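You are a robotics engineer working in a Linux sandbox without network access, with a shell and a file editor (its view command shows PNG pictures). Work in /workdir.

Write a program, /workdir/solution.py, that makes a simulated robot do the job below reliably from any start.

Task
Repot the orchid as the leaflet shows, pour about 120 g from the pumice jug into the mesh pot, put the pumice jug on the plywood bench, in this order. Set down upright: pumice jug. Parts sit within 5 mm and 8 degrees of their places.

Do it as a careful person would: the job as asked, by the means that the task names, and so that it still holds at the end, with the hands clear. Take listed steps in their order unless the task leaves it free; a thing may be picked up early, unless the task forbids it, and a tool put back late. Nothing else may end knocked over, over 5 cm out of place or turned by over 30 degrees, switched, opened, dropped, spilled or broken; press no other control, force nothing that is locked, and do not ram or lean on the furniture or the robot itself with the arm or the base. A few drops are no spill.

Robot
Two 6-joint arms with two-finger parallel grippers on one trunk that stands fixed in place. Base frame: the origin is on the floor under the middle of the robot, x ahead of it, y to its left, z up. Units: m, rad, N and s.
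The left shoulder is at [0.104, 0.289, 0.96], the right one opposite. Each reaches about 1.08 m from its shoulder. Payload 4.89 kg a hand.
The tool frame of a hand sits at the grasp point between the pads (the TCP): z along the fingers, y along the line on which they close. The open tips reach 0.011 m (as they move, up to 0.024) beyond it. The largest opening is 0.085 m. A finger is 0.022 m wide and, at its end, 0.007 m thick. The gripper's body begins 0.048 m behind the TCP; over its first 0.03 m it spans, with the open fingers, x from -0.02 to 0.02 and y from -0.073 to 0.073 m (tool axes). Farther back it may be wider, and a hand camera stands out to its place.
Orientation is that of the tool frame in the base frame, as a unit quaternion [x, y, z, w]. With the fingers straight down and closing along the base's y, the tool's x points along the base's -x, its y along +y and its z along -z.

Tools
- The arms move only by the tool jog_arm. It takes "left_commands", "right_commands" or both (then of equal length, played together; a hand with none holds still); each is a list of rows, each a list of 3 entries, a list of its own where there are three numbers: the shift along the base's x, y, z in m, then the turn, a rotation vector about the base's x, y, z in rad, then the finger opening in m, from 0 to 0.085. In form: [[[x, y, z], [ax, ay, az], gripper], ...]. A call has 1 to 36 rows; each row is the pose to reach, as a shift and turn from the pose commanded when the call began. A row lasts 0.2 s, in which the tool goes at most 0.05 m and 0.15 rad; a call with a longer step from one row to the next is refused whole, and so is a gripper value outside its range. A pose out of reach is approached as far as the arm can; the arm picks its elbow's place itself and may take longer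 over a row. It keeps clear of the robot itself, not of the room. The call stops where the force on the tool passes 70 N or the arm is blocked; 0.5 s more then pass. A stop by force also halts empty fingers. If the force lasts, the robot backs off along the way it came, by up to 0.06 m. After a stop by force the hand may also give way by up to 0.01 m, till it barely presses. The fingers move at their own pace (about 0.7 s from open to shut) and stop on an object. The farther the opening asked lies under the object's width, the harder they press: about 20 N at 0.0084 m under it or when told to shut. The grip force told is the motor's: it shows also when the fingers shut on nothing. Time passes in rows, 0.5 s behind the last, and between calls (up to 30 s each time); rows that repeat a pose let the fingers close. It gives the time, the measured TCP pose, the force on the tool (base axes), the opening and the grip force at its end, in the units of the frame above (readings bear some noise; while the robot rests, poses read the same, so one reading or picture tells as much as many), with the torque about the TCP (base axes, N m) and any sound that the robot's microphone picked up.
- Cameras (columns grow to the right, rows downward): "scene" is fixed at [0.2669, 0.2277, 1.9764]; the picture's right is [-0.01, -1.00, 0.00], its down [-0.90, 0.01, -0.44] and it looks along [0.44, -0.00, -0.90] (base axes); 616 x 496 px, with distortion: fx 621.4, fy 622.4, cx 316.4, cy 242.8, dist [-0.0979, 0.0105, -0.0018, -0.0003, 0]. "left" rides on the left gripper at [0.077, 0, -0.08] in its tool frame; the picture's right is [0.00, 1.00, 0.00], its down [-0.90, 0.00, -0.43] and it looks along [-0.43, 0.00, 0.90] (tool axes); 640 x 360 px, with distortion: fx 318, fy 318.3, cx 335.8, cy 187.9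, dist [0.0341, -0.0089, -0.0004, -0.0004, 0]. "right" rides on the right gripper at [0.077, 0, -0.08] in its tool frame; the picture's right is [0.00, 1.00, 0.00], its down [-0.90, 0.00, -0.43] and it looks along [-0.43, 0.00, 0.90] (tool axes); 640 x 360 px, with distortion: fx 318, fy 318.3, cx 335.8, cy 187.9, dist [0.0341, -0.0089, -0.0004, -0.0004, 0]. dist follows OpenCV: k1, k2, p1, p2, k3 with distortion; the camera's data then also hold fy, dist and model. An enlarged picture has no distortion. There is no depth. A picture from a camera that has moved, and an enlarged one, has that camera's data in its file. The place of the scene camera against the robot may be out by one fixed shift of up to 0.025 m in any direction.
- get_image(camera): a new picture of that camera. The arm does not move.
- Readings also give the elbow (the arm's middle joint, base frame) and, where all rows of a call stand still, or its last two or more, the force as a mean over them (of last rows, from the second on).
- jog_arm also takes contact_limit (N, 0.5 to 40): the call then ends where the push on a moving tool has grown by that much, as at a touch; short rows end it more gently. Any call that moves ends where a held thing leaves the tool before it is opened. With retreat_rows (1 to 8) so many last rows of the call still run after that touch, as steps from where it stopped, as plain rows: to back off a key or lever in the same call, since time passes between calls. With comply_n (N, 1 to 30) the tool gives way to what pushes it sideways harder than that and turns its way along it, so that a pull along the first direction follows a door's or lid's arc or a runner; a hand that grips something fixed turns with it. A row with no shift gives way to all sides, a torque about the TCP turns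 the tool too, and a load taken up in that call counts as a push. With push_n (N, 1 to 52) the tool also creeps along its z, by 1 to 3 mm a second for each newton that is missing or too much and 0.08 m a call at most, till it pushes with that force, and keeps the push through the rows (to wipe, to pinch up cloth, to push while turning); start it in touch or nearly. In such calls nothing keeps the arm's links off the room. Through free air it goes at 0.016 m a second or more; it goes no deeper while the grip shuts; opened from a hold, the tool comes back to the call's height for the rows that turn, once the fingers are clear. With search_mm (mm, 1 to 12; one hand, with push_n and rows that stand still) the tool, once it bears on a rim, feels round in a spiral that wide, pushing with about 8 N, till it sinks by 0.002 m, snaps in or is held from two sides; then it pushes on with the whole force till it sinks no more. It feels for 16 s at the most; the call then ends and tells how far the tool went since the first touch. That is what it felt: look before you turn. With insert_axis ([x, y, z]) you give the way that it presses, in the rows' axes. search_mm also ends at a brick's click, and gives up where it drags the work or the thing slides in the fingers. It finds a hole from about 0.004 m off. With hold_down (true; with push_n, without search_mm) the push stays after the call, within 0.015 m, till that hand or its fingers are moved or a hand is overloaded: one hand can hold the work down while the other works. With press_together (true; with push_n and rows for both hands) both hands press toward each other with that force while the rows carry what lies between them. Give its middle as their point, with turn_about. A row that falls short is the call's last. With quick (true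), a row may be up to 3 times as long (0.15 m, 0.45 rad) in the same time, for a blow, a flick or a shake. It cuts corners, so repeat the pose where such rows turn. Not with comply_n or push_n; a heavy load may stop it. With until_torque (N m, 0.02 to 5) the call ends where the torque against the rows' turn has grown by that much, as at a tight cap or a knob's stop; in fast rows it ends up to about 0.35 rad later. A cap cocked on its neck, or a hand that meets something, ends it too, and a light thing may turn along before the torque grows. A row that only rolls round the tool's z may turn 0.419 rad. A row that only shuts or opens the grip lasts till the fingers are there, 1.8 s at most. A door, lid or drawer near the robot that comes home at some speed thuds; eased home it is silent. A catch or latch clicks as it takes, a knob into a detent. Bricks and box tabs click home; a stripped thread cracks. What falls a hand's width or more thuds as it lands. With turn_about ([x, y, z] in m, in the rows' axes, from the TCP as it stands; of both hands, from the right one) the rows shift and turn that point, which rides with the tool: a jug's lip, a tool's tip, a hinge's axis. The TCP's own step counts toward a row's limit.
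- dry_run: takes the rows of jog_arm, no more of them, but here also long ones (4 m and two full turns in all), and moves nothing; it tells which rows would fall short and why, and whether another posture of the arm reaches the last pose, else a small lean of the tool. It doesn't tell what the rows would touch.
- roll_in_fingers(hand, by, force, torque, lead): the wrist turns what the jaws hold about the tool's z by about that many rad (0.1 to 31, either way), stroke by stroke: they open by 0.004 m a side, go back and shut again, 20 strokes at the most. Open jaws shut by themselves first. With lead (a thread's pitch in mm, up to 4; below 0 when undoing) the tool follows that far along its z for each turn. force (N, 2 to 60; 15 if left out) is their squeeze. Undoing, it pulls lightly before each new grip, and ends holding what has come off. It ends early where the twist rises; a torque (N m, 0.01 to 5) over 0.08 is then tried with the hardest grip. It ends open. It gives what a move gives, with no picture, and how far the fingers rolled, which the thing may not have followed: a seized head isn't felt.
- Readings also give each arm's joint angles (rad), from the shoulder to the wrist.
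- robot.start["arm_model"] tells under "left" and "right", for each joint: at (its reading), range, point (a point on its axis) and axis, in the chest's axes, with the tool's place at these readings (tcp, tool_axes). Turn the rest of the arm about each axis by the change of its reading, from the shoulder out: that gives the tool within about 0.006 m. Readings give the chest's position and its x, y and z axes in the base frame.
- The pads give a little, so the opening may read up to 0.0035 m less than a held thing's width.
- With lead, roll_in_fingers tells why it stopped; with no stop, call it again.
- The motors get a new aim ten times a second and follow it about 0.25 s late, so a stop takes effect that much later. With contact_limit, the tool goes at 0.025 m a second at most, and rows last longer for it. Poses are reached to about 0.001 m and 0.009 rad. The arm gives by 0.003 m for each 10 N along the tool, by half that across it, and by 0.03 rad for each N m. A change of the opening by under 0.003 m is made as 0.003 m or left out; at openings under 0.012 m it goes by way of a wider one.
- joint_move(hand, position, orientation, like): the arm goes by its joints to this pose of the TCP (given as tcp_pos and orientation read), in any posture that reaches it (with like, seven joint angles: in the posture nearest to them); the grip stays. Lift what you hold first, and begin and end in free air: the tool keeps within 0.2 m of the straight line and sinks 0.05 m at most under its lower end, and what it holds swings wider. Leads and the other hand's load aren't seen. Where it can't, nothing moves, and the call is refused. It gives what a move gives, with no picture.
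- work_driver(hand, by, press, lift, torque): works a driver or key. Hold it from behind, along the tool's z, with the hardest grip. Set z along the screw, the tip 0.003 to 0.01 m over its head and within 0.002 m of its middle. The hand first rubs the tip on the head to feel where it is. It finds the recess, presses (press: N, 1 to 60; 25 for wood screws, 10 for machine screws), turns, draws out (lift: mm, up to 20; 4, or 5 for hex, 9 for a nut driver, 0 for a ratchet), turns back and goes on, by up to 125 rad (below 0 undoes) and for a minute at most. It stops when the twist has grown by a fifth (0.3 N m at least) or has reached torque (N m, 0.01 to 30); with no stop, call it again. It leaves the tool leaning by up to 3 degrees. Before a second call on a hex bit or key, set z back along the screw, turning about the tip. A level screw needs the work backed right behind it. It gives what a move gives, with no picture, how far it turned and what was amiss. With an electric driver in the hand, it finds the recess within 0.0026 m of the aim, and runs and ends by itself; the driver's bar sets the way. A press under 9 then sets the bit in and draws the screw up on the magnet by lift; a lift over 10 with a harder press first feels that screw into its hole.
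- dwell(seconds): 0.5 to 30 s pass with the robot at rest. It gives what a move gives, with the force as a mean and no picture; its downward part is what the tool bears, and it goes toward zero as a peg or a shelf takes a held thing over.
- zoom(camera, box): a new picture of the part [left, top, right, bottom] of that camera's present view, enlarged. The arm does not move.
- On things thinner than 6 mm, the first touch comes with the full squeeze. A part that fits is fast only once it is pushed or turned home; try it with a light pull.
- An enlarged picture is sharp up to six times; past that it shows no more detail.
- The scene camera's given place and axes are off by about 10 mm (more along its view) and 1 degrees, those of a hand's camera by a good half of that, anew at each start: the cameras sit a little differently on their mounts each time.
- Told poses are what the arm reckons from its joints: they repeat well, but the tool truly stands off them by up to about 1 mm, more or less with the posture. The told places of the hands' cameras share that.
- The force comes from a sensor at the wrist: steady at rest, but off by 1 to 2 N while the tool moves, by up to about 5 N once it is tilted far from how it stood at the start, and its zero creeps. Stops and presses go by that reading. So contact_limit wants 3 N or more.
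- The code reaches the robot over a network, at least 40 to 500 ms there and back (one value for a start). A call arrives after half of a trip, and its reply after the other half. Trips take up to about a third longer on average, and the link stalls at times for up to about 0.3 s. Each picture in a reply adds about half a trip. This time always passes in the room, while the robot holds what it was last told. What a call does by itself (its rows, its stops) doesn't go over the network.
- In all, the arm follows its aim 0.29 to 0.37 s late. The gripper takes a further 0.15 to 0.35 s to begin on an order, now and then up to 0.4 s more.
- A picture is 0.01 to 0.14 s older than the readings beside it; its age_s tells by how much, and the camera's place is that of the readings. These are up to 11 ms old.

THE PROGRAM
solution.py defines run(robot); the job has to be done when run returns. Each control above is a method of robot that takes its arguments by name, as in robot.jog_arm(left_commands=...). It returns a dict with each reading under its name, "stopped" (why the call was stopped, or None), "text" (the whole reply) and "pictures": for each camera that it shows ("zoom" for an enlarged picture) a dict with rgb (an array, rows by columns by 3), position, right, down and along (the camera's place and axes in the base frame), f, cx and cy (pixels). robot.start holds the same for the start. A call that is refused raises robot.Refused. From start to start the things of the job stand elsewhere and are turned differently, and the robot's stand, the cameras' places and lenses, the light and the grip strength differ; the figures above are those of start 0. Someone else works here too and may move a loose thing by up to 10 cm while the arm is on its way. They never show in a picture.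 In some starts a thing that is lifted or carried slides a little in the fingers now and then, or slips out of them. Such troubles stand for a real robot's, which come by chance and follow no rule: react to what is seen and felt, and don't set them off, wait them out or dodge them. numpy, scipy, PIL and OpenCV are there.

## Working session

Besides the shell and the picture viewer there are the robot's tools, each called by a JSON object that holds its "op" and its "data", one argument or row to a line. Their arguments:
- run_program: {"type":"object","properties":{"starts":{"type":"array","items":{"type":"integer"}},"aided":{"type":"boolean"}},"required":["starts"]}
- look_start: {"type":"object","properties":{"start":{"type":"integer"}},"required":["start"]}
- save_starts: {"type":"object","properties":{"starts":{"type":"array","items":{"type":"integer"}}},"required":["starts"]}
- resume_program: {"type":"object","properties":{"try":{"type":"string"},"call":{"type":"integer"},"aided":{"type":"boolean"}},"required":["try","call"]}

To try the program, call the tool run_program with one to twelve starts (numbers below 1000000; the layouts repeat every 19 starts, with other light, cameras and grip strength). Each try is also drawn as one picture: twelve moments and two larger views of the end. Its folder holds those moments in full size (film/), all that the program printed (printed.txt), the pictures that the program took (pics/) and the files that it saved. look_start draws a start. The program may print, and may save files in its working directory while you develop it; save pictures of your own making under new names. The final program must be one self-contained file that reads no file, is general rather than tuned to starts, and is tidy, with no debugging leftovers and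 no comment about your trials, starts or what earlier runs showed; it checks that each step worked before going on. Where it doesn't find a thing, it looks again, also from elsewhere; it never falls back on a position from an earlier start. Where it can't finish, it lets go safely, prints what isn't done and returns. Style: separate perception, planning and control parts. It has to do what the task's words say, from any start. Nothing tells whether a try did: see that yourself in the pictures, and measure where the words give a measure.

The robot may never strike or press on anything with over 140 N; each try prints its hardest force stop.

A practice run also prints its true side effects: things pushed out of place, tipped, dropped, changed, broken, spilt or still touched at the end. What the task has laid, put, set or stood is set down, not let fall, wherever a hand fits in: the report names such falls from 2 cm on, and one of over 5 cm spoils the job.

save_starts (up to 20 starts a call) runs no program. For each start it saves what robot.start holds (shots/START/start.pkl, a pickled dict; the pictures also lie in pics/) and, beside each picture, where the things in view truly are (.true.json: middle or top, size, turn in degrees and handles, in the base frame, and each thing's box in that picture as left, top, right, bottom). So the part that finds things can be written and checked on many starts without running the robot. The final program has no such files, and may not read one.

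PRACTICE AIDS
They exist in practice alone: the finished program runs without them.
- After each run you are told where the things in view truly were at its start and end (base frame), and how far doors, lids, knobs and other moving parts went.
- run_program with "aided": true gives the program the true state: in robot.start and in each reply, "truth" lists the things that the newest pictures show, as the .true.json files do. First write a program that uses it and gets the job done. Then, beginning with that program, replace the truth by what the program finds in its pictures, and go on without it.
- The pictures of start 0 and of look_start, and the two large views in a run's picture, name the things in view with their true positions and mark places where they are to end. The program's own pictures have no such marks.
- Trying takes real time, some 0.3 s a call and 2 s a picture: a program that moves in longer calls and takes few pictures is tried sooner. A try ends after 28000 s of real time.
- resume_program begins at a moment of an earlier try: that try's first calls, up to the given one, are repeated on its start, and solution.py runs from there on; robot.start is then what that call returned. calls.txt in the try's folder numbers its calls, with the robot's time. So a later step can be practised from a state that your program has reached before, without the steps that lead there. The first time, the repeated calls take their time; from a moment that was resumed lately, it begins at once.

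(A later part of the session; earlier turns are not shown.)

```bash
cd /workdir; cat src/d_planning.py src/e_control.py
```

```text
# ======================================================================================
# Planning
# ======================================================================================

FAR = 0.03
TRUNK = 0.2
SHOULDERS = np.array([0.18, 0.55, 0.93])
ARM_RADIUS = 0.044
OVERHANG = 0.06
STEEPEST, ROCK = 106, 25


@lru_cache(maxsize=None)
def hand_spheres(opening):
    """Rows of (x, y, z, radius) in the tool frame that cover the gripper and its camera."""
    half = opening / 2
    tip = finger_tip(opening)
    swing = 0.8 * (1 - opening / 0.085) - 0.12
    knuckle = (0.0306 + 0.0317 * np.cos(swing), -0.0835 + 0.0317 * np.sin(swing))
    joint = (half + 0.0255, tip - 0.051)
    bars = (((half + 0.0035, tip - 0.0035), (half + 0.0035, tip - 0.0035), 0.0075, 0.0035),
            ((half + 0.0035, tip - 0.0035), (half + 0.0035, tip - 0.0035), 0.0, 0.0035),
            ((half + 0.0055, tip - 0.012), (half + 0.0065, tip - 0.036), 0.005, 0.0055),
            ((half + 0.015, tip - 0.046), joint, 0.007, 0.007),
            (joint, knuckle, 0.007, 0.007),
            ((half + 0.0075, tip - 0.0445), (0.0132, -0.0775), 0.013, 0.0065))
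    rows = {(x, side * y, z, radius) for start, end, offset, radius in bars
            for y, z in line(start, end, 0.013) for x in (offset, -offset) for side in (1, -1)}
    body = [(0, y, -0.068, 0.02) for y in (-0.015, 0.015)]
    body += [(0, 0, -z, 0.041) for z in np.arange(0.1, 0.22, 0.025)]
    body += [(0.083, 0, -0.092, 0.021), (0.052, 0, -0.1, 0.016), (-0.044, 0, -0.095, 0.021)]
    return np.array(sorted(rows) + body)


class Kinematics:
    """Closed-form postures of one arm, elbow up; the right arm mirrors the left."""

    def __init__(self, start, side):
        model = start["arm_model"][side]
        point, axis = np.array(model["point"]), np.array(model["axis"])
        self.base = np.array(start["chest position"]) + point[0]
        self.mirror = np.array([1, 1 if side == "left" else -1, 1])
        self.limits = np.delete(np.array(model["range"]), 2, axis=0)
        across = axis[1]
        self.upper, self.lower = (norm(np.cross(point[b] - point[a], across))
                                  for a, b in ((1, 3), (3, 4)))
        self.offset = abs((point[5] - point[0]) @ across)
        self.wrist = abs((point[6] - point[4]) @ axis[5])
        self.hand = abs((np.array(model["tcp"]) - point[5]) @ axis[6])

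    def solve(self, poses):
        """Joint angles, spare reach (negative: none) and spheres on the arm, for each pose."""
        tool_x, tool_z = poses[..., :3, 0] * self.mirror, poses[..., :3, 2] * self.mirror
        centre = (spot(poses) - self.base) * self.mirror - self.hand * tool_z
        aside = np.clip(self.offset / norm(centre[..., :2], axis=-1), 0, 1)
        swing = np.arctan2(centre[..., 1], centre[..., 0]) + np.arcsin(aside)
        out = np.stack([np.cos(swing), np.sin(swing), 0 * swing], -1)
        across = np.cross(Z, out)
        dot = lambda a, b: np.sum(a * b, -1)
        pitch = np.arctan2(dot(tool_z, out), -tool_z[..., 2])
        link = out * np.cos(pitch)[..., None] + Z * np.sin(pitch)[..., None]
        wrist = centre - self.wrist * link + self.offset * across
        span = norm(wrist, axis=-1)
        bend = np.arccos(np.clip((span ** 2 - self.upper ** 2 - self.lower ** 2)
                                 / (2 * self.upper * self.lower), -1, 1))
        raised = np.arctan2(dot(wrist, out), wrist[..., 2]) - np.arctan2(
            self.lower * np.sin(bend), self.upper + self.lower * np.cos(bend))
        side = np.arcsin(np.clip(dot(tool_z, across), -1, 1))
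        roll = np.arctan2(dot(np.cross(link, tool_x), tool_z), -dot(link, tool_x))
        joints = np.stack([-swing, raised, bend, raised + bend + pitch, np.pi / 2 + side, roll], -1)
        slack = np.minimum(joints - self.limits[:, 0], self.limits[:, 1] - joints).min(-1)
        spare = np.min([self.upper + self.lower - 0.004 - span, (slack - 0.05) / 5,
                        (1.15 - abs(side)) / 5, (raised + 0.5) / 5], axis=0)
        elbow = self.upper * (out * np.sin(raised)[..., None] + Z * np.cos(raised)[..., None])
        balls = [centre - 0.02 * tool_z] + [centre - way * link for way in (-0.012, 0.05, 0.112)]
        balls += [wrist + way * across for way in (-0.12, -0.075, -0.03, 0.02)]
        balls += [wrist + share * (elbow - wrist) for share in np.linspace(0.1, 1, 9)]
        return joints, spare, np.stack(balls, -2) * self.mirror + self.base


class Space:
    """What stands in the way: surface points, the bench top and the robot's own body."""

    def __init__(self, arm, bench, clouds):
        self.arm, self.bench = arm, bench
        self.tree = cKDTree(np.vstack(clouds))

    def gaps(self, points, radii, bench=True):
        gap = self.tree.query(points, distance_upper_bound=FAR + np.max(radii))[0] - radii
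        if bench:
            below = np.maximum(points[..., 2] - self.bench[2], 0)
            before = np.maximum(self.bench[0] - points[..., 0], 0)
            beside = self.bench[1] + OVERHANG - points[..., 1]
            gap = np.minimum(gap, np.minimum(np.hypot(below, before), beside) - radii)
        return np.minimum(gap.min(-1), FAR)

    def clearance(self, poses, opening, load=None):
        """Least distance of the hand, the arm and a load from everything else, for each pose."""
        hand = hand_spheres(opening)
        points, arm = apply(poses, hand[:, :3]), self.arm.solve(poses)[2]
        gap = np.minimum(self.gaps(points, hand[:, 3]), self.gaps(arm, ARM_RADIUS))
        bulk = points[..., -10:, None, :] - arm[..., None, 7:13, :]
        gap = np.minimum(gap, norm(bulk, axis=-1).min((-1, -2)) - 0.095)
        body = np.minimum(norm(arm[..., :2], axis=-1) - TRUNK, norm(np.maximum(abs(arm) - SHOULDERS, 0), axis=-1))
        gap = np.minimum(gap, body[..., :12].min(-1) - ARM_RADIUS)
        if load is not None:
            gap = np.minimum(gap, self.gaps(apply(poses, load), 0.004))
        return gap

    def strain(self, paths):
        """Cost of reaching along each path: infinite where the arm cannot follow it."""
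        joints, spare, _ = self.arm.solve(paths)
        jump = abs(np.diff(joints, axis=-2)).max((-1, -2), initial=0)
        least = spare.min(-1)
        return np.where((least < 0) | (jump > 1), np.inf, np.maximum(0, 1 - least / 0.03) ** 2)

    def price(self, paths, opening, least=0.001):
        """Cost of short ways close to things: their strain, and more the tighter they are."""
        cost = self.strain(paths)
        able = np.isfinite(cost)
        if able.any():
            gap = self.clearance(paths[able], opening).min(-1)
            cost[able] += np.where(gap < least, np.inf, 4 * np.maximum(0, 1 - gap / 0.015) ** 2)
        return cost

    def attitude(self, pose):
        """A tool orientation as its swing from straight down and its yaw, unwound as the wrist is."""
        axis = np.cross(-Z, pose[:3, 2])
        swing = axis / max(norm(axis), 1e-9) * np.arccos(np.clip(-pose[2, 2], -1, 1))
        facing = bearing(spot(pose) - self.arm.base)
        middle = facing + np.degrees(self.arm.solve(pose)[0][5]) * self.arm.mirror[1]
        return np.r_[swing, middle + wrap(yaw_of(rigid(rotvec=-swing) @ pose @ DOWN) - middle)]

    def path(self, stops, attitudes, pivot):
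        """Poses that take the pivot, a point in the tool frame, straight from stop to stop."""
        rows = np.c_[stops, attitudes]
        scale = np.array([0.015] * 3 + [0.08] * 3 + [4.5])
        rows = np.vstack([np.linspace(a, b, 1 + max(1, int(norm((b - a) / scale))), endpoint=False)
                          for a, b in zip(rows, rows[1:])] + [rows[-1]])
        poses = np.tile(np.eye(4), (len(rows), 1, 1))
        poses[:, :3, :3] = (Rotation.from_rotvec(rows[:, 3:6]) * Rotation.from_rotvec(
            np.radians(rows[:, 6:]) * Z)).as_matrix() @ DOWN[:3, :3]
        poses[:, :3, 3] = rows[:, :3] - poses[:, :3, :3] @ pivot
        return poses

    def route(self, start, end, opening, load=None, pivot=np.zeros(3)):
        """The cheapest of a family of paths that go up, across and down; None if all are blocked."""
        a, b = apply(start, pivot), apply(end, pivot)
        first, last = self.attitude(start), self.attitude(end)
        ends = self.clearance(np.array([start, end]), opening, load)
        aside = toward(bearing(b - a) + 90)
        options = [(norm(b - a), 0, np.array([a, a, (a + b) / 2, b, b]))]
        for rise, pull, bow, share in product((0, 0.03, 0.06, 0.1, 0.15, 0.2, 0.27), (0, 0.05, 0.12, 0.22),
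                                              (0, 0.06, -0.06, 0.13, -0.13), (0, 0.4)):
            top = max(a[2], b[2]) + rise
            up, over = [np.r_[p[:2], top] - pull * toward(bearing(p - self.arm.base)) for p in (a, b)]
            stops = np.array([a, up, (up + over) / 2 + bow * aside, over, b])
            length = norm(np.diff(stops, axis=0), axis=1).sum()
            options.append((length + 0.1 * share + abs(bow), share, stops))
        best, cheapest = None, np.inf
        for length, share, stops in sorted(options, key=lambda option: option[0]):
            if length >= cheapest:
                break
            poses = self.path(stops, [first + (last - first) * part
                                      for part in (0, share, 0.5, 1 - share, 1)], pivot)
            if not np.isfinite(self.strain(poses[3:])):
                continue
            away = [norm(spot(poses) + poses[:, :3, :3] @ pivot - stop, axis=1) for stop in (a, b)]
            wish = np.min([np.full(len(poses), FAR)] + [gap + way / 2 for gap, way in zip(ends, away)], 0)
            gap = self.clearance(poses, opening, load)
            cost = length + 40 * np.maximum(0, wish - gap).max()
            if (gap > np.minimum(wish - 0.002, 0.008)).all() and cost < cheapest:
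                best, cheapest = poses, cost
        return best


def viewpoints(space, blockers, camera, target, distance, heading, slant, spin=0, used=()):
    """Tool poses that aim the hand's camera at target, the nearest to the wish first.

    The camera looks toward heading, slant away from straight down, and is rolled by spin.
    It keeps out of line with the camera places already used, so that the views add to each other."""
    overhead = turn(Z, -90) @ DOWN
    changes = np.array(list(product((0, 20, -20, 45, -45, 80, -80, 110, -110), (0, 10, -10, 20, 30),
                                    (0, 40, -40, 90, -90), (0, 0.05))))
    eyes = np.array([at(target, heading + swing) @ turn(Y, -slant - tip)
                     @ at((distance + back) * Z, spin + roll) @ overhead
                     for swing, tip, roll, back in changes])
    tools = eyes @ inv(camera)
    sight = target + (spot(eyes) - target)[:, None] * np.linspace(0.1, 1, 19)[:, None]
    cost = (abs(changes) @ [1 / 40, 1 / 15, 1 / 90, 8] + space.price(tools[:, None], 0.085, 0.02)
            + 6 * (1 - blockers.gaps(sight, 0.0, bench=False) / FAR))
    for eye in used:
        cost += 12 * np.maximum(0, np.cos(2 * np.radians(heading + changes[:, 0] - bearing(target - eye))))
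    return [tools[k] for k in np.argsort(cost)[:8] if np.isfinite(cost[k])]


@dataclass
class Transfer:
    """Tool poses for moving a thing: in to the grip, up, down into its place, and away."""
    part: Part
    held: np.ndarray      # the thing in the tool frame
    goal: np.ndarray
    approach: np.ndarray
    lift: np.ndarray
    entry: np.ndarray
    retreat: np.ndarray

    def undone(self):
        """The transfer that takes the thing back to where it stood."""
        return replace(self, goal=self.lift[0] @ self.held, entry=self.lift[::-1], retreat=self.approach[::-1])

    def regripped(self, held):
        """The transfer for a thing that sits in the hand otherwise than planned."""
        change = self.held @ inv(held)
        return Transfer(self.part, held, self.goal, *(
            path @ change for path in (self.approach, self.lift, self.entry, self.retreat)))


def leaning(poses, moves, axis, angles):
    """Paths on which poses move straight by a vector, while they lean about their own origin."""
    shares = np.linspace(0, 1, 7)
    paths = np.array([turn(axis, angle) for angle in np.interp(shares, (0, 1), angles)])
    paths = paths @ poses[..., None, :, :]
    paths[..., :3, 3] = spot(poses)[..., None, :] + moves[..., None, :] * shares[:, None]
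    return paths


def plan_end(space, part, pose, height, opening):
    """For each turn and grasp of a thing at pose: the cost, the hand's way out, and its way up."""
    turns = np.array([turn(Z, angle) for angle in range(0, 360, part.period)])
    tools = turns[:, None] @ np.array([grasp.tool for grasp in part.grasps])
    backs = np.array([grasp.back for grasp in part.grasps]) @ (pose @ turns)[:, :3, :3].transpose(0, 2, 1)
    axis = toward(bearing(space.arm.base - spot(pose)) + 90)
    itself = Space(space.arm, space.bench, [apply(pose, part.surface)])
    best = np.full(tools.shape[:2], np.inf)
    outs, ups = np.zeros((2, *best.shape, 7, 4, 4))
    for lean in part.leans:
        up = leaning(pose, height * Z, axis, lean) @ tools[:, :, None]
        out = leaning(up[:, :, 0], backs, axis, (0, lean[1] - lean[0]))
        cost = space.price(out, opening) + space.price(up, part.held[1]) + sum(lean) / 8
        able = np.isfinite(cost)
        if able.any():
            cost[able] += np.where(itself.clearance(out[able], opening).min(-1) < -0.004, np.inf, 0)
        better = cost < best
        best[better], outs[better], ups[better] = cost[better], out[better], up[better]
    return best, outs, ups


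def plan_transfers(space, part, pose, goals):
    """Yields ways to move a thing to one of the (pose, cost) goals, the cheapest first."""
    taking, approaches, lifts = plan_end(space, part, pose, part.lift, part.opening)
    taking += [grasp.cost for grasp in part.grasps]
    able = np.flatnonzero(np.isfinite(taking).any(0))
    taken, found = replace(part, grasps=[part.grasps[k] for k in able]), []
    for goal, extra in goals if len(able) else ():
        placing, retreats, entries = plan_end(space, taken, goal, part.entry, part.release)
        for first, (last, column) in product(range(len(taking)), np.argwhere(np.isfinite(placing))):
            k, spin = able[column], (last - first) * part.period
            swing = abs(wrap(yaw_of(goal) + spin - yaw_of(pose)))
            found.append((taking[first, k] + placing[last, column] + extra + swing / 300, first, k,
                          goal @ turn(Z, spin), entries[last, column], retreats[last, column]))
    offered = Counter()
    for cost, first, k, goal, up, out in sorted(found, key=lambda row: row[0]):
        offered[k] += 1
        if np.isfinite(cost) and offered[k] <= 3:
            yield Transfer(part, inv(turn(Z, first * part.period) @ part.grasps[k].tool), goal,
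                           approaches[first, k][::-1], lifts[first, k], up[::-1], out)


def load_points(part, held):
    """A sparse cover of a held thing, in the tool frame."""
    _, first = np.unique(np.round(part.surface / 0.012), axis=0, return_index=True)
    return apply(held, part.surface[first])


def free_places(space, part, near):
    """Places on the front of the bench with room all round, each with a cost for the way there."""
    places = np.array([[space.bench[0] + x, near[1] + y, space.bench[2]]
                       for x in (0.09, 0.115, 0.14, 0.18, 0.22) for y in np.arange(-0.12, 0.31, 0.03)])
    room = space.tree.query(places + 0.02 * Z)[0] - np.percentile(norm(part.surface[:, :2], axis=1), 75)
    return sorted(((place, 3 * norm(place - near) + 40 * max(0, 0.05 - gap))
                   for place, gap in zip(places, room) if gap > 0.03 and place[1] < space.bench[1] - 0.1),
                  key=lambda pair: pair[1])


def detours(space, part, pose, seat):
    """Goals on the way for a thing that cannot be taken to its seat in one go."""
    if part == MESH:
        yield [(seat @ turn(Z, angle), abs(angle) / 100) for angle in (30, -30, 60, -60, 100, -100)]
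    if not part.foot:
        near = np.array([space.bench[0] + 0.15, seat[1, 3] - 0.1, space.bench[2]])
        yield [(at(place, yaw_of(pose) + angle), cost) for place, cost in free_places(space, part, near)[:3]
               for angle in ((0, 50, -50) if part.period == 360 else (0,))]


def tipped(pot, tilt, roll):
    """The jug tipped over the gap in front of the orchid, and rolled about its own axis."""
    lip = spot(pot) + [-0.046, -0.004, MESH_HEIGHT + np.interp(tilt, (45, 60, 80), (0.032, 0.02, 0.01))]
    return at(lip) @ turn(Y, tilt) @ at([-JUG_RIM, 0, -JUG_HEIGHT]) @ turn(Z, roll)


def pouring_roll(space, pot, tool):
    """The cost of a whole pour with the tool at that place on the jug, and the best mean roll for it."""
    rolls = np.arange(150, 211, 10)
    jugs = np.array([[tipped(pot, tilt, roll + rock) for tilt, rock in (
        (45, 0), (60, 0), (80, 0), (80, ROCK), (80, -ROCK), (STEEPEST, -ROCK), (STEEPEST, ROCK))] for roll in rolls])
    return min(zip(space.price(jugs @ tool, 0.012) + abs(rolls - 180) / 20, rolls))


def pouring_jug(space, pot):
    """The jug with those grasps of its handle with which the arm can go through a pour."""
    grasps = [replace(grasp, cost=pouring_roll(space, pot, grasp.tool)[0]) for grasp in JUG_BY_HANDLE.grasps]
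    if all(np.isinf(grasp.cost) for grasp in grasps):
        raise Failed("there is no room to pour")
    return replace(JUG_BY_HANDLE, grasps=[grasp for grasp in grasps if np.isfinite(grasp.cost)])


def taking_cost(space, part, pose):
    return np.min(plan_end(space, part, pose, part.lift, part.opening)[0] + [grasp.cost for grasp in part.grasps])


def jug_stations(space, jug, pose):
    """Poses of the jug in which its handle can be taken for pouring, the best first."""
    stations = []
    for (place, cost), aside in product(free_places(space, jug, spot(pose)), (-40, -20, 0, 20, 40)):
        station = at(place, bearing(space.arm.base - place) + aside)
        stations.append((station, cost + abs(aside) / 80 + taking_cost(space, jug, station)))
    return sorted((station for station in stations if np.isfinite(station[1])), key=lambda pair: pair[1])[:8]


def swayed(jug, angle):
    """The jug leant to one side, about the grip on its handle."""
    return jug @ at(HANDLE_CORNER) @ turn(X, angle) @ at(-HANDLE_CORNER)


def showing_pose(space, held, eye, near):
    """A pose of the held jug, with room to sway, in which a camera at the eye sees down into it."""
    options = []
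    for x, y, z, aside in product((-0.22, -0.16, -0.1), (-0.2, -0.13, -0.06, 0), (0.12, 0.18, 0.24), (-20, 0, 20)):
        place = near + (x, y, z)
        axis = np.cross(Z, (eye - place) / norm(eye - place))
        jug = rigid(place, axis) @ turn(Z, bearing(space.arm.base - place) + aside)
        tools = np.array([swayed(jug, angle) for angle in range(-40, 61, 20)]) @ inv(held)
        sight = cKDTree(line(place + 0.15 * Z, eye, 0.02)).query(space.arm.solve(tools[2])[2])[0].min()
        room = min(space.clearance(tools, 0.012, load_points(JUG, held)).min(), sight - 0.1)
        options.append((space.strain(tools) + 200 * (FAR - room) + norm((x, y, z)) + abs(aside) / 100, jug))
    cost, jug = min(options, key=lambda option: option[0])
    if cost > 5:
        raise Failed("there is no room to look into the jug")
    return jug


# ======================================================================================
# Control
# ======================================================================================

class Arm:
    """One arm with its gripper and camera. Rows count from the pose last commanded, so that is kept."""

    def __init__(self, robot, side):
        self.robot, self.side, self.reading = robot, side, robot.start
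        self.aim, self.opening = self.pose(), 0.085
        self.kinematics, self.camera = Kinematics(robot.start, side), Camera()
        self.finder = View(robot.start["pictures"][side], self.camera)
        self.lens = inv(self.pose()) @ self.finder.told

    def pose(self):
        swing = Rotation.from_quat(self.reading[f"{self.side}_orientation"]).as_rotvec()
        return rigid(self.reading[f"{self.side}_tcp_pos"], swing)

    def width(self):
        return self.reading[f"{self.side}_grip_width"]

    def holds(self, part):
        return self.opening == part.squeeze and part.held[0] <= self.width() <= part.held[1]

    def play(self, poses, **options):
        """One row for each pose; False if the arm was stopped or fell short."""
        for first in range(0, len(poses), 36):
            batch = poses[first:first + 36]
            rows = [[(spot(pose) - spot(self.aim)).tolist(), rotvec(self.aim, pose).tolist(),
                     self.opening] for pose in batch]
            try:
                self.reading = self.robot.jog_arm(**{f"{self.side}_commands": rows}, **options)
            except self.robot.Refused as refusal:
                raise Failed(f"a move was refused: {refusal}") from refusal
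            self.aim = batch[-1]
            if self.reading["stopped"] or norm(spot(self.pose()) - spot(self.aim)) > 0.006:
                self.aim = self.pose()
                return False
        return True

    def follow(self, poses, step=0.04, **options):
        return self.play(resample([self.aim, *poses], step, 4.8) + [poses[-1]], **options)

    def travel(self, poses, step=0.04):
        """Follows poses through free air."""
        if not self.follow(poses, step):
            raise Failed(f"the arm did not get through ({self.reading['stopped'] or 'it fell short'})")

    def feel(self, poses, step=0.005):
        """Follows poses slowly; False if it touched something on the way."""
        return self.follow(poses, step, contact_limit=4)

    def grip(self, opening):
        self.opening = opening
        self.play([self.aim] * 3)

    def picture(self, points=None):
        """A picture from the hand's camera, enlarged to the points if there are any."""
        if points is None:
            picture = self.robot.get_image(camera=self.side)["pictures"][self.side]
        else:
            self.finder.told = self.pose() @ self.lens
            picture = enlarged(self.robot, self.side, self.finder, points)
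        return View(picture, self.camera, finger_corners(self.pose(), self.width()))


def enlarged(robot, camera, finder, points):
    """The part of a camera's view that takes in the points."""
    pixels = finder.project(points)
    half = finder.size * np.clip(((np.ptp(pixels, axis=0) + 36) / finder.size).max(), 1 / 5, 1) / 2
    middle = np.clip((pixels.min(0) + pixels.max(0)) / 2, half, finder.size - half)
    box = np.r_[middle - half, middle + half].astype(int).tolist()
    return robot.zoom(camera=camera, box=box)["pictures"]["zoom"]
```

```bash
cd /workdir; cat src/f_job.py
```

```text
# ======================================================================================
# The job
# ======================================================================================

PARKED = at([0.45, -0.45, 1.2]) @ DOWN
# Until the bench has been seen, everything under this level and beyond this side counts as solid.
UNSEEN = np.array([0.3, 0.53, 1.02])
# The middle of the space in front of the arm that is searched, at the usual height of a bench.
SEARCHED = np.array([0.75, 0.2, 0.74])
OVERVIEW = [at((x, y, z), yaw) @ turn(Y, pitch) @ DOWN for x, y, z, yaw, pitch in (
    (0.75, 0.35, 1.2, -60, 0), (0.8, 0.45, 1.2, -90, 20), (0.8, 0.15, 1.15, -90, -20),
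    (0.5, 0.2, 1.2, 0, 0), (0.7, 0.2, 1.15, 60, -20), (0.7, -0.05, 1.2, 90, 20))]
# Views for measuring the camera's mount: what to look at, heading, slant and spin.
CALIBRATION = ((RISER, 70, 35, 0), (RISER, 0, 10, 0), (RISER, -70, 35, 0), (RISER, -20, 30, -110),
               (COVER, 0, 45, 0), (COVER, 0, 20, 70))
# Views for measuring a thing: distance, and the heading and slant of each.
SIDES = {COVER: (0.28, (0, 20)), RISER: (0.26, (0, 12)), MESH: (0.24, (0, 20)), CONE: (0.24, (0, 15)),
         ORCHID: (0.34, (45, 35), (-30, 35)), CANE: (0.28, (45, 40), (-30, 40)),
         GAUGE: (0.2, (30, 40), (-35, 40)), TAG: (0.2, (30, 40), (-35, 40)), JUG: (0.28, (0, 20))}
# Places tried in turn where a thing does not go in, along and across the camera's view.
NUDGES = 0.0018 * np.array([(0, 0), (1, 0), (-1, 0), (0, 1), (0, -1), (2, 0), (-2, 0),
                            (1, 1), (1, -1), (-1, -1), (-1, 1), (3, 0), (-3, 0)])
GRAMS_A_METRE, EMPTY_LEVEL = 3100, 0.021
GRAMS_A_DEGREE, EMPTY_TILT = 4.7, 112


class Bench:
    """Keeps track of where things are, and takes the hand's camera round to find out."""

    def __init__(self, arm):
        self.arm, self.places = arm, {}
        self.edges, self.clutter = UNSEEN, np.zeros((1, 3))

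    def space(self, *without):
        clouds = [apply(pose, part.surface) for part, pose in self.places.items() if part not in without]
        return Space(self.arm.kinematics, self.edges, clouds + [self.clutter])

    def seat(self, part):
        host, place = SEATS[part]
        return self.places[host] @ place

    def in_pot(self, part):
        return part != COVER and norm((spot(self.places[part]) - spot(self.places[COVER]))[:2]) < COVER_RIM

    def seated(self, part):
        error = inv(self.seat(part)) @ self.places[part]
        turned_right = part.period <= 15 or abs(wrap(yaw_of(error), part.period)) < 6
        return turned_right and norm(spot(error)) < 0.0045 and tilt_of(error) < 6

    def reach(self, poses):
        """Takes the empty hand to the first of the poses to which there is a way, and opens it."""
        space = self.space()
        for pose in poses:
            way = space.route(self.arm.aim, pose, max(self.arm.opening, 0.01))
            if way is not None:
                self.arm.travel([*way[::2], pose])
                if self.arm.opening < 0.085:
                    self.arm.grip(0.085)
                return
        raise Failed("the hand has no way to go")

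    def overview(self):
        views = []
        for pose in OVERVIEW:
            self.reach([pose])
            views.append(self.arm.picture())
        return views

    def view(self, part, distance, heading, slant, spin=0, used=()):
        points = apply(self.places[part], part.surface)
        blockers = self.space(part, COVER, MESH, HOLDER, OLD_POT, RISER, CONE)
        self.reach(viewpoints(self.space(), blockers, self.arm.lens, (points.min(0) + points.max(0)) / 2,
                              distance, heading, slant, spin, used))
        return self.arm.picture(points)

    def note(self, part, pose):
        """Keeps a measured pose. The cover pot is round, and the tag's two faces look alike."""
        if part == COVER:
            pose = at(spot(pose))
        if part == TAG and pose[:3, 0] @ self.places.get(TAG, DOWN)[:3, 0] < 0:
            pose = pose @ turn(Z, 180)
        self.places[part] = pose
        if part == ORCHID and not self.in_pot(part):
            self.places[OLD_POT] = at([*spot(pose)[:2], self.level()])

    def level(self):
        return self.places[COVER][2, 3] if COVER in self.places else SEARCHED[2]

    def search(self, part, views, ruled_out=()):
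        """Notes the likeliest place of a thing on the bench that no other thing takes up."""
        middle, radius = (spot(self.places[CANE]), 0.13) if part == TAG and not self.in_pot(CANE) else (SEARCHED, 0.45)
        places = around(np.r_[middle[:2], self.level() + part.foot], radius)
        others = [spot(pose) for other, pose in self.places.items() if other not in (part, HOLDER, OLD_POT)]
        for other in [*others, *ruled_out]:
            places = places[norm((places - other)[:, :2], axis=1) > 0.035]
        self.note(part, find(LOOKS[part], part.period, views, places)[0])

    def survey(self):
        """Finds the bench and everything on it, and measures how the camera sits on the hand."""
        camera, views = self.arm.camera, self.overview()
        camera.wood = wood_colour(views)
        for view in views:
            view.maps.clear()
        for parts in ((COVER,), (RISER, MESH)):
            for part in parts:
                self.search(part, views)
            self.places = calibrate(camera, list(product(self.places, views)), self.places)
        for part in (ORCHID, JUG, CONE, CANE, TAG):
            self.search(part, views)
        cane, tag = spot(self.places[CANE]), spot(self.places[TAG])
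        self.places[GAUGE] = at((cane + tag) / 2)
        self.places[HOLDER] = at((cane + tag) / 2 - GAUGE.foot * Z, bearing(cane - tag) + 90)
        self.edges, self.clutter = survey_bench(views, self.level(), self.places)
        sightings = [(part, self.view(part, 0.26, *side)) for part, *side in CALIBRATION]
        cover = calibrate(camera, sightings + list(product((COVER, RISER), views)), self.places)[COVER]
        shift = at(spot(cover) - spot(self.places[COVER]))
        self.places = {part: shift @ pose for part, pose in self.places.items()}
        self.edges, self.clutter = survey_bench(views, self.level(), self.places)

    def measure(self, part, aside=0):
        """Measures a thing from close by; False if it is not about where it was thought to be."""
        distance, *sides = SIDES[part]
        views = []
        for heading, slant in sides:
            views.append(self.view(part, distance, heading + aside, slant, used=[spot(view.pose) for view in views]))
        guess = self.places[part]
        looks, radius = (bare(part), 0.012) if self.in_pot(part) else (LOOKS[part], 0.024)
        pose, support = find(looks, part.period, views, around(spot(guess), radius))
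        if support < looks.enough + 0.1:
            pose, support = max([(pose, support)] + [fit(bare(part), views, start, plays(0.005, 0.008, 5, 5))
                                                     for start in (pose, guess)], key=lambda pair: pair[1])
        if support < looks.enough:
            return False
        self.note(part, pose)
        if self.in_pot(part) and part not in (RISER, MESH):
            pose, support = fit(bare(MESH), views, self.places[MESH], plays(0.002, 0.001, yaw=2))
            if support > 0.5:
                self.note(MESH, pose)
        return True

    def look(self, part):
        """Measures a thing, from elsewhere if need be, and searches the bench if it is gone."""
        if self.measure(part) or self.measure(part, aside=-40):
            return
        belief, ruled_out = self.places[part], []
        for _ in range(2):
            self.search(part, self.overview(), ruled_out)
            if self.measure(part):
                return
            ruled_out.append(spot(self.places[part]))
        self.places[part] = belief
        raise Failed(f"the {part.name} is not to be found")

    def still_there(self, part):
        guess = self.places[part]
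        pose, support = fit(bare(part), [self.arm.picture(apply(guess, part.surface))], guess,
                            plays(0.0015, 0.0005, yaw=1.5))
        return support > 0.45 and norm(spot(pose) - spot(guess)) < 0.004


class Job:
    def __init__(self, robot):
        self.robot, self.arm = robot, Arm(robot, "left")
        self.bench = Bench(self.arm)
        self.plan = None            # the transfer under way while the hand holds a thing
        self.full_level, self.poured, self.tilt = None, 0.0, None

    def choose(self, part, goals):
        """The cheapest transfer that the hand can get to and carry out, with the way to it."""
        space, whole = self.bench.space(part), self.bench.space()
        for plan in islice(plan_transfers(space, part, self.bench.places[part], goals), 20):
            if space.route(plan.lift[-1], plan.entry[0], part.held[1], load_points(part, plan.held),
                           spot(plan.held)) is not None:
                way = whole.route(self.arm.aim, plan.approach[0], part.opening)
                if way is not None:
                    return plan, way
        return None

    def get_ready(self, part, offers):
        """Takes the open hand up to a thing, for the first set of goals on offer that it can go to."""
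        unmoved = False
        for _ in range(3):
            choice = next(filter(None, (self.choose(part, goals) for goals in offers())), None)
            if choice is None:
                raise Failed(f"there is no way to move the {part.name}")
            plan, way = choice
            self.arm.opening = part.opening
            self.arm.travel([*way[::2], way[-1]])
            if unmoved or self.bench.still_there(part):
                return plan
            before = spot(self.bench.places[part])
            self.bench.look(part)
            unmoved = norm(spot(self.bench.places[part]) - before) < 0.004
        raise Failed(f"the {part.name} does not stay where it is")

    def take(self, part, offers):
        plan = self.get_ready(part, offers)
        if not self.arm.feel(plan.approach):
            self.arm.follow(plan.approach[:1], 0.01)
            raise Failed(f"the fingers met something on their way to the {part.name}")
        self.plan = plan
        self.arm.grip(part.squeeze)
        if not (self.arm.holds(part) and self.arm.follow(plan.lift, 0.01) and self.arm.holds(part)):
            raise Failed(f"the {part.name} is not in the hand")

    def carry(self, pose):
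        """Takes the held thing to a pose."""
        arm, part, held = self.arm, self.plan.part, self.plan.held
        way = self.bench.space(part).route(arm.aim, pose @ inv(held), arm.width() + 0.002,
                                           load_points(part, held), spot(held))
        if way is None:
            raise Failed(f"there is no way to carry the {part.name}")
        arm.travel([*way[::2], way[-1]])
        if not arm.holds(part):
            raise Failed(f"the {part.name} is no longer in the hand")

    def check_grip(self):
        """Looks at the held thing, and allows for it if it has slid."""
        arm, part, held = self.arm, self.plan.part, self.plan.held
        if np.isfinite(part.slack):
            seen, support = held_pose(part, arm.picture(apply(arm.pose() @ held, part.surface)), arm.pose(), held)
            if support > 0.5 and norm(spot(seen) - spot(held)) > part.slack:
                self.plan = self.plan.regripped(seen)

    def lower(self):
        """Lowers the held thing until it rests in its place, feeling for the opening if it is blocked."""
        arm, entry = self.arm, self.plan.entry
        seat, path = entry[-1], entry[:-1]
        across = toward(bearing(seat[:3, 1]))
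        for nudge in NUDGES * (2 if np.isfinite(self.plan.part.slack) else 1):
            shift = at(nudge @ [np.cross(across, Z), across])
            free = arm.feel(shift @ [*path, at(0.005 * Z) @ seat]) and arm.feel([shift @ at(-0.008 * Z) @ seat], 0.001)
            height = arm.pose()[2, 3] - seat[2, 3]
            log("  lower", self.plan.part.name, nudge, "free", free, "h", round(height * 1000, 1), (spot(arm.pose()) - spot(shift @ seat)) * 1000)
            if not arm.holds(self.plan.part):
                break
            if not free and height < 0.018:
                return
            clear = entry[0] if free else at(0.006 * Z) @ inv(shift) @ arm.pose()
            arm.follow([shift @ clear], 0.01)
            path = [clear, *(pose for pose in entry[:-1] if pose[2, 3] < clear[2, 3] - 0.003)]
        arm.follow(entry[:1], 0.01)
        raise Failed(f"the {self.plan.part.name} does not go into its place")

    def put(self):
        self.carry(self.plan.entry[0] @ self.plan.held)
        self.check_grip()
        self.lower()
        plan, self.plan = self.plan, None
        shift = at(spot(self.arm.pose()) - spot(plan.entry[-1]))
        self.bench.places[plan.part] = plan.goal
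        self.arm.grip(plan.part.release)
        self.arm.follow(shift @ plan.retreat, 0.01)

    def free_hand(self):
        """After a mishap: puts back what is still held, or sets it down on the spot, and lets go."""
        if self.plan is None:
            return
        arm, plan = self.arm, self.plan
        if arm.holds(plan.part):
            try:
                self.plan = plan.undone()
                return self.put()
            except Failed:
                arm.feel([at(-0.3 * Z) @ arm.aim])
        self.plan = None
        arm.grip(plan.part.opening)
        arm.feel([at(spot(plan.approach[0]) - spot(plan.approach[-1])) @ arm.aim])

    def install(self, part):
        """Moves a part until it is seen to sit in its place."""
        bench = self.bench
        for _ in range(4):
            bench.look(part)
            if bench.seated(part):
                return
            near = norm(spot(bench.seat(part)) - spot(bench.places[part])) < 0.012
            handled = replace(part, lift=0.004, entry=0.004) if near else (
                replace(part, lift=part.entry) if bench.in_pot(part) else part)

            def offers():
                yield [(bench.seat(part), 0)]
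                yield from detours(bench.space(part), part, bench.places[part], bench.seat(part))

            self.take(handled, offers)
            self.put()
        raise Failed(f"the {part.name} does not sit in its place")

    def take_jug(self):
        """Takes the jug by its handle; if that is out of reach, the jug is first moved by its rim."""
        bench = self.bench
        bench.look(JUG)
        jug = pouring_jug(bench.space(JUG), bench.places[MESH])
        if taking_cost(bench.space(JUG), jug, bench.places[JUG]) > min(grasp.cost for grasp in jug.grasps) + 1:
            self.take(JUG, lambda: [jug_stations(bench.space(JUG), jug, bench.places[JUG])])
            self.put()
            bench.look(JUG)
        self.take(jug, lambda: [[(bench.places[JUG], 0)]])

    def read_level(self, shake):
        """Shows the jug's inside to the scene camera, after shaking the pumice level if asked."""
        arm, finder = self.arm, View(self.robot.start["pictures"]["scene"], Camera())
        jug = showing_pose(self.bench.space(JUG), self.plan.held, spot(finder.told), spot(self.bench.places[COVER]))
        self.carry(jug)
        self.check_grip()
        held, views, jugs = self.plan.held, [], []
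        if shake:
            arm.travel([swayed(jug, angle) @ inv(held) for angle in (30, 60, 60, 30, 0, -33)])
        for angle in (-8, 0, 8):
            arm.travel([swayed(jug, angle) @ inv(held)])
            jugs.append(arm.pose() @ held)
            frame = apply(jug, circle(0.085, JUG_HEIGHT, 12))
            views.append(View(enlarged(self.robot, "scene", finder, frame), finder.camera))
        return pumice_level(views, jugs)

    def tip(self, tilt):
        """Tips the jug over the pot in steps, rocking it so that the grains trickle rather than gush."""
        pot, held = self.bench.places[MESH], self.plan.held
        roll = pouring_roll(self.bench.space(JUG), pot, inv(held))[1]
        self.carry(tipped(pot, 45, roll))
        steps = [*np.arange(tilt, 78, -3)[::-1], tilt]
        poses = [tipped(pot, angle, roll) for angle in (52, 60, 70)]
        poses += [tipped(pot, angle, roll + rock) for angle in steps for rock in ROCK * np.array([0.5, 1, 0.5, 0, -0.5, -1, -0.5, 0])]
        poses += [tipped(pot, angle, roll) for angle in (80, 70, 60, 52, 45)]
        self.arm.travel(np.array(poses) @ inv(held))

    def pour(self):
        """Pours in rounds, each a little steeper, and reads in between how far the level has sunk."""
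        self.take_jug()
        if self.full_level is None:
            self.full_level = self.read_level(shake=False)
            left = GRAMS_A_METRE * (self.full_level - EMPTY_LEVEL) - GRAMS_TO_POUR
            self.tilt = EMPTY_TILT - (left + 15) / GRAMS_A_DEGREE
        else:
            self.poured = GRAMS_A_METRE * (self.full_level - self.read_level(shake=True))
        for _ in range(8):
            if self.poured > GRAMS_TO_POUR - 6:
                return
            self.tip(min(self.tilt, STEEPEST))
            self.poured = GRAMS_A_METRE * (self.full_level - self.read_level(shake=True))
            log("POURED", round(self.poured, 1), "tilt", round(self.tilt, 1), "full", self.full_level)
            self.tilt += np.clip((GRAMS_TO_POUR - 3 - self.poured) / GRAMS_A_DEGREE, 0.5, 5)
        raise Failed(f"only about {self.poured:.0f} g came out of the jug")

    def put_jug_down(self):
        if self.plan is not None:
            self.put()
        self.bench.look(JUG)

    def run(self):
        """Does the steps in order, each again after a mishap, and gives those that are not done."""
        steps = [("finding the things", self.bench.survey)]
        steps += [(f"placing the {part.name}", partial(self.install, part)) for part in SEATS]
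        steps += [("pouring the pumice", self.pour), ("setting the jug down", self.put_jug_down)]
        Arm(self.robot, "right").follow([PARKED])
        mishaps = 0
        while steps and mishaps < 4:
            name, step = steps[0]
            try:
                step()
                steps, mishaps = steps[1:], 0
            except Failed as failure:
                print(f"While {name}: {failure}.")
                mishaps += 1
                self.free_hand()
        with suppress(Failed):
            self.bench.reach(OVERVIEW[3:])
        return [name for name, _ in steps]


def run(robot):
    job = Job(robot)
    undone = job.run()
    print("Not done: " + ", ".join(undone) if undone else f"Done; about {job.poured:.0f} g were poured.")
```

```bash
cd /workdir; cat dev/trace.py dev/x_pour.py dev/off.py; ls runs | tail -20; du -sh runs; df -h /workdir | tail -1
```

```text
import pickle as _pk, time as _tm, traceback as _tb
np.set_printoptions(precision=1,suppress=True,linewidth=200)
_S={'n':0,'job':None}
def log(*a):
    j=_S['job']
    with open('log.txt','a') as f: print(f"{j.arm.reading['time']:5.0f}" if j else '',*a,file=f)
def _pack(views):
    return [dict(png=cv2.imencode('.png',np.uint8(np.round(np.exp(v.light)-8)))[1],told=v.told,focal=v.focal,centre=v.centre,lens=v.lens,fingers=v.fingers) for v in views]
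def _save(kind,name,views,**more):
    _S['n']+=1; j=_S['job']
    _pk.dump(dict(kind=kind,name=name,views=_pack(views),places={p.name:P for p,P in j.bench.places.items()},tool=j.arm.pose(),width=j.arm.width(),mount=j.arm.camera.mount,wood=j.arm.camera.wood,edges=j.bench.edges,**more),open(f"d{_S['n']:03d}_{kind}_{name.replace(' ','')}.pkl",'wb'))
def _fmt(P): return f"[{P[0,3]*1000:.1f} {P[1,3]*1000:.1f} {P[2,3]*1000:.1f}] yaw {yaw_of(P):.1f} tilt {tilt_of(P):.1f}"
def _hook(owner,name,after):
    old=owner[name] if isinstance(owner,dict) else getattr(owner,name)
    def new(*a,**k):
        r=old(*a,**k); after(r,*a,**k); return r
    owner.__setitem__(name,new) if isinstance(owner,dict) else setattr(owner,name,new)
_G=globals(); _V=[]; _F=[]
_hook(Job,'__init__',lambda r,j,rb:_S.update(job=j))
_hook(Arm,'picture',lambda r,*a:_V.append(r))
_hook(_G,'fit',lambda r,*a:_F.append(r))
_hook(_G,'find',lambda r,*a:(_F.clear(),_F.append(r)))
def _flush(kind,name,**m): _save(kind,name,_V,**m); _V.clear()
_hook(Bench,'overview',lambda r,b:_flush('survey','all'))
_hook(Bench,'search',lambda r,b,p,*a:log('search',p.name,_fmt(b.places[p]),f'su {_F[0][1]:.2f}'))
def _sv(r,b):
    _flush('calib','all',clutter=b.clutter); m=b.arm.camera.mount; log('mount',spot(m)*1000,np.degrees(rotvec(np.eye(4),m))*10,'edges',b.edges*1000,'cover',_fmt(b.places[COVER]))
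_hook(Bench,'survey',_sv)
def _ms(r,b,p,**k):
    e=inv(b.seat(p))@b.places[p] if p in SEATS and b.in_pot(p) else None
    log('look' if r else 'MISSED',p.name,_fmt(b.places[p]),'su',*[f'{s:.2f}' for _,s in _F[:4]],*(('SEAT',spot(e)*1000,round(wrap(yaw_of(e),p.period),1),b.seated(p)) if e is not None else ())); _flush('look',p.name)
_hook(Bench,'measure',_ms)
def _st(r,b,p):
    if not r or _F[-1][1]<0.55: log('near' if r else 'NOT THERE',p.name,_fmt(_F[-1][0]),f'{_F[-1][1]:.2f}')
    _flush('near',p.name)
_hook(Bench,'still_there',_st)
def _hp(r,p,v,tool,held):
    log('  held',p.name,tool[:3,:3]@(spot(r[0])-spot(held))*1000,f'ang {np.degrees(norm(rotvec(r[0],held))):.1f} su {r[1]:.2f}'); _flush('carried',p.name,held=held)
_hook(_G,'held_pose',_hp)
_hook(Job,'carry',lambda r,j,pose:log('  carried',j.plan.part.name,'w',j.arm.width(),'servo',(spot(j.arm.pose()@j.plan.held)-spot(pose))*1000))
_pl=pumice_level
def pumice_level(views,jugs):
    _save('level','jug',views,jugs=jugs); r=_pl(views,jugs); log('level',round(r*1000,1)); return r
_fh=Job.free_hand
def _free(j):
    import sys; log('MISHAP',sys.exc_info()[1],'| w',j.arm.width(),_fmt(j.arm.pose()),j.arm.reading['stopped']); _fh(j)
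Job.free_hand=_free

_T={}
_NAMES={RISER:'pot riser',MESH:'mesh pot',CONE:'air cone',ORCHID:'potbound orchid',CANE:'green cane',GAUGE:'water level gauge',TAG:'yellow name tag',JUG:'pumice jug',COVER:'glazed cover pot'}
def _true(part):
    t=_T.get(_NAMES[part])
    if t is None: return None
    c=np.array(t['centre']); c[2]=t['foot_top_z'][0]; y=t['yaw']
    if part==JUG: c=c-0.019*toward(y)
    if part==ORCHID: c=c+0.0043*toward(y)-0.004*Z
    if part in (MESH,COVER): y+=90
    if part==TAG: y-=90
    return at(c,y)
class _Spy:
    def __init__(s,r): s._r=r
    def __getattr__(s,n):
        f=getattr(s._r,n)
        if n not in ('zoom','get_image'): return f
        def g(**k):
            r=f(**k); _T.update({t['name']:t for t in r.get('truth') or []}); return r
        return g
def _tl(r,b,p,**k):
    P=_true(p)
    if P is not None:
        M=b.places[p]; m=apply(M,0.1*Z)-0.1*Z if p==CANE else spot(M)
        log('    TRUE',p.name,'meas-true',(m-spot(P))*1000,round(wrap(yaw_of(M)-yaw_of(P),p.period),1),'tilt',_T[_NAMES[p]]['tilt'])
_hook(Bench,'measure',_tl)
_run=run
def run(robot):
    _T.update({t['name']:t for t in robot.start.get('truth') or []})
    _run(_Spy(robot))

def _setup(robot):
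    _T.update({t['name']:t for t in robot.start.get('truth') or []})
    robot=_Spy(robot); job=Job(robot); b=job.bench; arm=job.arm
    Arm(robot,'right').follow([PARKED]); b.reach([OVERVIEW[3]]); robot.get_image(camera='scene'); robot.get_image(camera='left')
    b.places={p:_true(p) for p in _NAMES if _true(p) is not None}
    g=spot(b.places[GAUGE]); C=np.array([round(g[0]+0.145,2),round(g[1]-0.14-0.001,2)+0.001,0.74])
    b.places[COVER]=at(C); b.places[HOLDER]=at(C+[-0.145,0.14,0])
    b.edges=np.array([C[0]-0.265,C[1]+0.374,0.74]); b.clutter=np.vstack([block(C+[-0.2,-0.7,0],C+[0.1,-0.385,0.125],0.01),apply(b.places[MESH],MESH.surface)])
    m=spot(b.places[MESH]); cand=[np.array([x,C[1]+y,0.74]) for x in (0.62,0.66,0.7,0.74) for y in (-0.25,-0.2,-0.15,-0.1,0) if x>C[0]-0.2]
    b.places[MESH]=at(max(cand,key=lambda c:min(norm(c-m),norm(c-C),0.2)+0.1*c[1])+0.13*Z); log('pot',spot(b.places[MESH])*1000)
    def look(part):
        robot.get_image(camera='scene'); robot.get_image(camera='left'); b.places[part]=_true(part)
    b.look=look; b.still_there=lambda p:True
    sp=b.space; b.space=lambda *w:sp(MESH,*w)
    job.check_grip=lambda:None
    return robot,job,b,arm
def _hand(robot,job,tag):
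    _T.pop('pumice jug',None); robot.get_image(camera='left'); t=_T.get('pumice jug'); E=job.arm.pose()@job.plan.held
    if t: log('   ',tag,'tilt told',round(tilt_of(E),1),'true',t['tilt'],'shift(tool)',(np.array(t['centre'])-apply(E,np.array([0.019,0,0.0625])))@job.arm.pose()[:3,:3]*1000,'w',job.arm.width())
def run(robot):
    robot,job,b,arm=_setup(robot)
    key=round(_T['pumice jug']['centre'][0],2)
    rock,tilts={0.63:(45,(78,82,85,88,91,94,97)),0.69:(45,(78,82,85,88,91,94,97)),0.68:(35,(82,86,89,92,95,98)),0.78:(35,(82,86,89,92,95,98))}[key]
    for k in range(3):
        try: job.take_jug(); break
        except Failed as f: log('FAIL',f); job.free_hand()
    for o in (0.0,0.001,0.0):
        arm.grip(o); log('force',o,arm.reading['left_finger_force'],arm.width())
    _hand(robot,job,'taken'); first=job.read_level(False); lv=job.read_level(True); _hand(robot,job,'up')
    pot,held=b.places[MESH],job.plan.held
    roll=pouring_roll(b.space(JUG),pot,inv(held))[1]; log('roll',roll,'rock',rock)
    for tilt in tilts:
        job.carry(tipped(pot,45,roll))
        poses=[tipped(pot,a,roll) for a in (52,60,70)]+[tipped(pot,tilt,roll+r) for a in range(5) for r in rock*np.array([0.33,0.67,1,0.67,0.33,0,-0.33,-0.67,-1,-0.67,-0.33,0])]
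        arm.travel(np.array(poses)@inv(held)); _hand(robot,job,'peak')
        arm.travel(np.array([tipped(pot,a,roll) for a in (75,70,60,52,45)])@inv(held))
        lv=job.read_level(True); log('ROUND',tilt,round(lv*1000,1)); _hand(robot,job,'up'); first=max(first,lv)
        if (first-lv)*2420>110: break
    print('levels',round(first*1000,1),round(lv*1000,1),'tilt',tilt)
import sys,glob,pickle,os,time
os.environ['OMP_NUM_THREADS']='1'
src=''.join(open(f).read() for f in sorted(glob.glob('/workdir/src/[a-f]_*.py')))
import types
mod=types.ModuleType('sol'); sys.modules['sol']=mod; exec(compile(src,'sol','exec'),mod.__dict__); mod.log=lambda *a:None
globals().update({k:v for k,v in mod.__dict__.items() if not k.startswith('__')})
np.set_printoptions(precision=1,suppress=True,linewidth=200)
PARTS={p.name:p for p in (COVER,OLD_POT,HOLDER,RISER,MESH,CONE,ORCHID,CANE,GAUGE,TAG,JUG)}
def load(f):
    d=pickle.load(open(glob.glob(f if f.startswith('/') else '/workdir/runs/'+f)[0],'rb')); cam=Camera()
    if d['kind']!='level': cam.mount=d['mount']; cam.wood=d['wood']
    vs=[]
    for v in d['views']:
        rgb=cv2.imdecode(v['png'],1); T=v['told']
        V=View(dict(rgb=rgb,position=T[:3,3],right=T[:3,0],down=T[:3,1],along=T[:3,2],f=v['focal'][0],fy=v['focal'][1],cx=v['centre'][0],cy=v['centre'][1],dist=v['lens']),cam,v['fingers']); V.rgb=rgb; vs.append(V)
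    d['views']=vs; d['places']={PARTS[n]:P for n,P in d['places'].items()}; d['part']=PARTS.get(d['name']); return d
def draw(view,items,k=1):
    im=cv2.resize(view.rgb[...,::-1],None,fx=k,fy=k,interpolation=cv2.INTER_CUBIC).copy()
    for looks,P,col in items:
        for x,y in view.project(outline(looks,P[None],view)[0][:,0]): cv2.circle(im,(int((x+.5)*k),int((y+.5)*k)),1,col,-1)
    return im
def fmt(P): return f"[{P[0,3]*1000:.1f} {P[1,3]*1000:.1f} {P[2,3]*1000:.1f}] yaw {yaw_of(P):.1f} tilt {tilt_of(P):.1f}"
032_start105
032_start106
032_start108
032_start109
032_start110
032_start111
032_start114
033_start103
034_start103
034_start105
035_start103
036_start103
037_start103
037_start105
037_start110
037_start113
038_start103
038_start105
038_start110
038_start113
2.2G	runs
/dev/vda        252G  3.7G   78G   5% /
```

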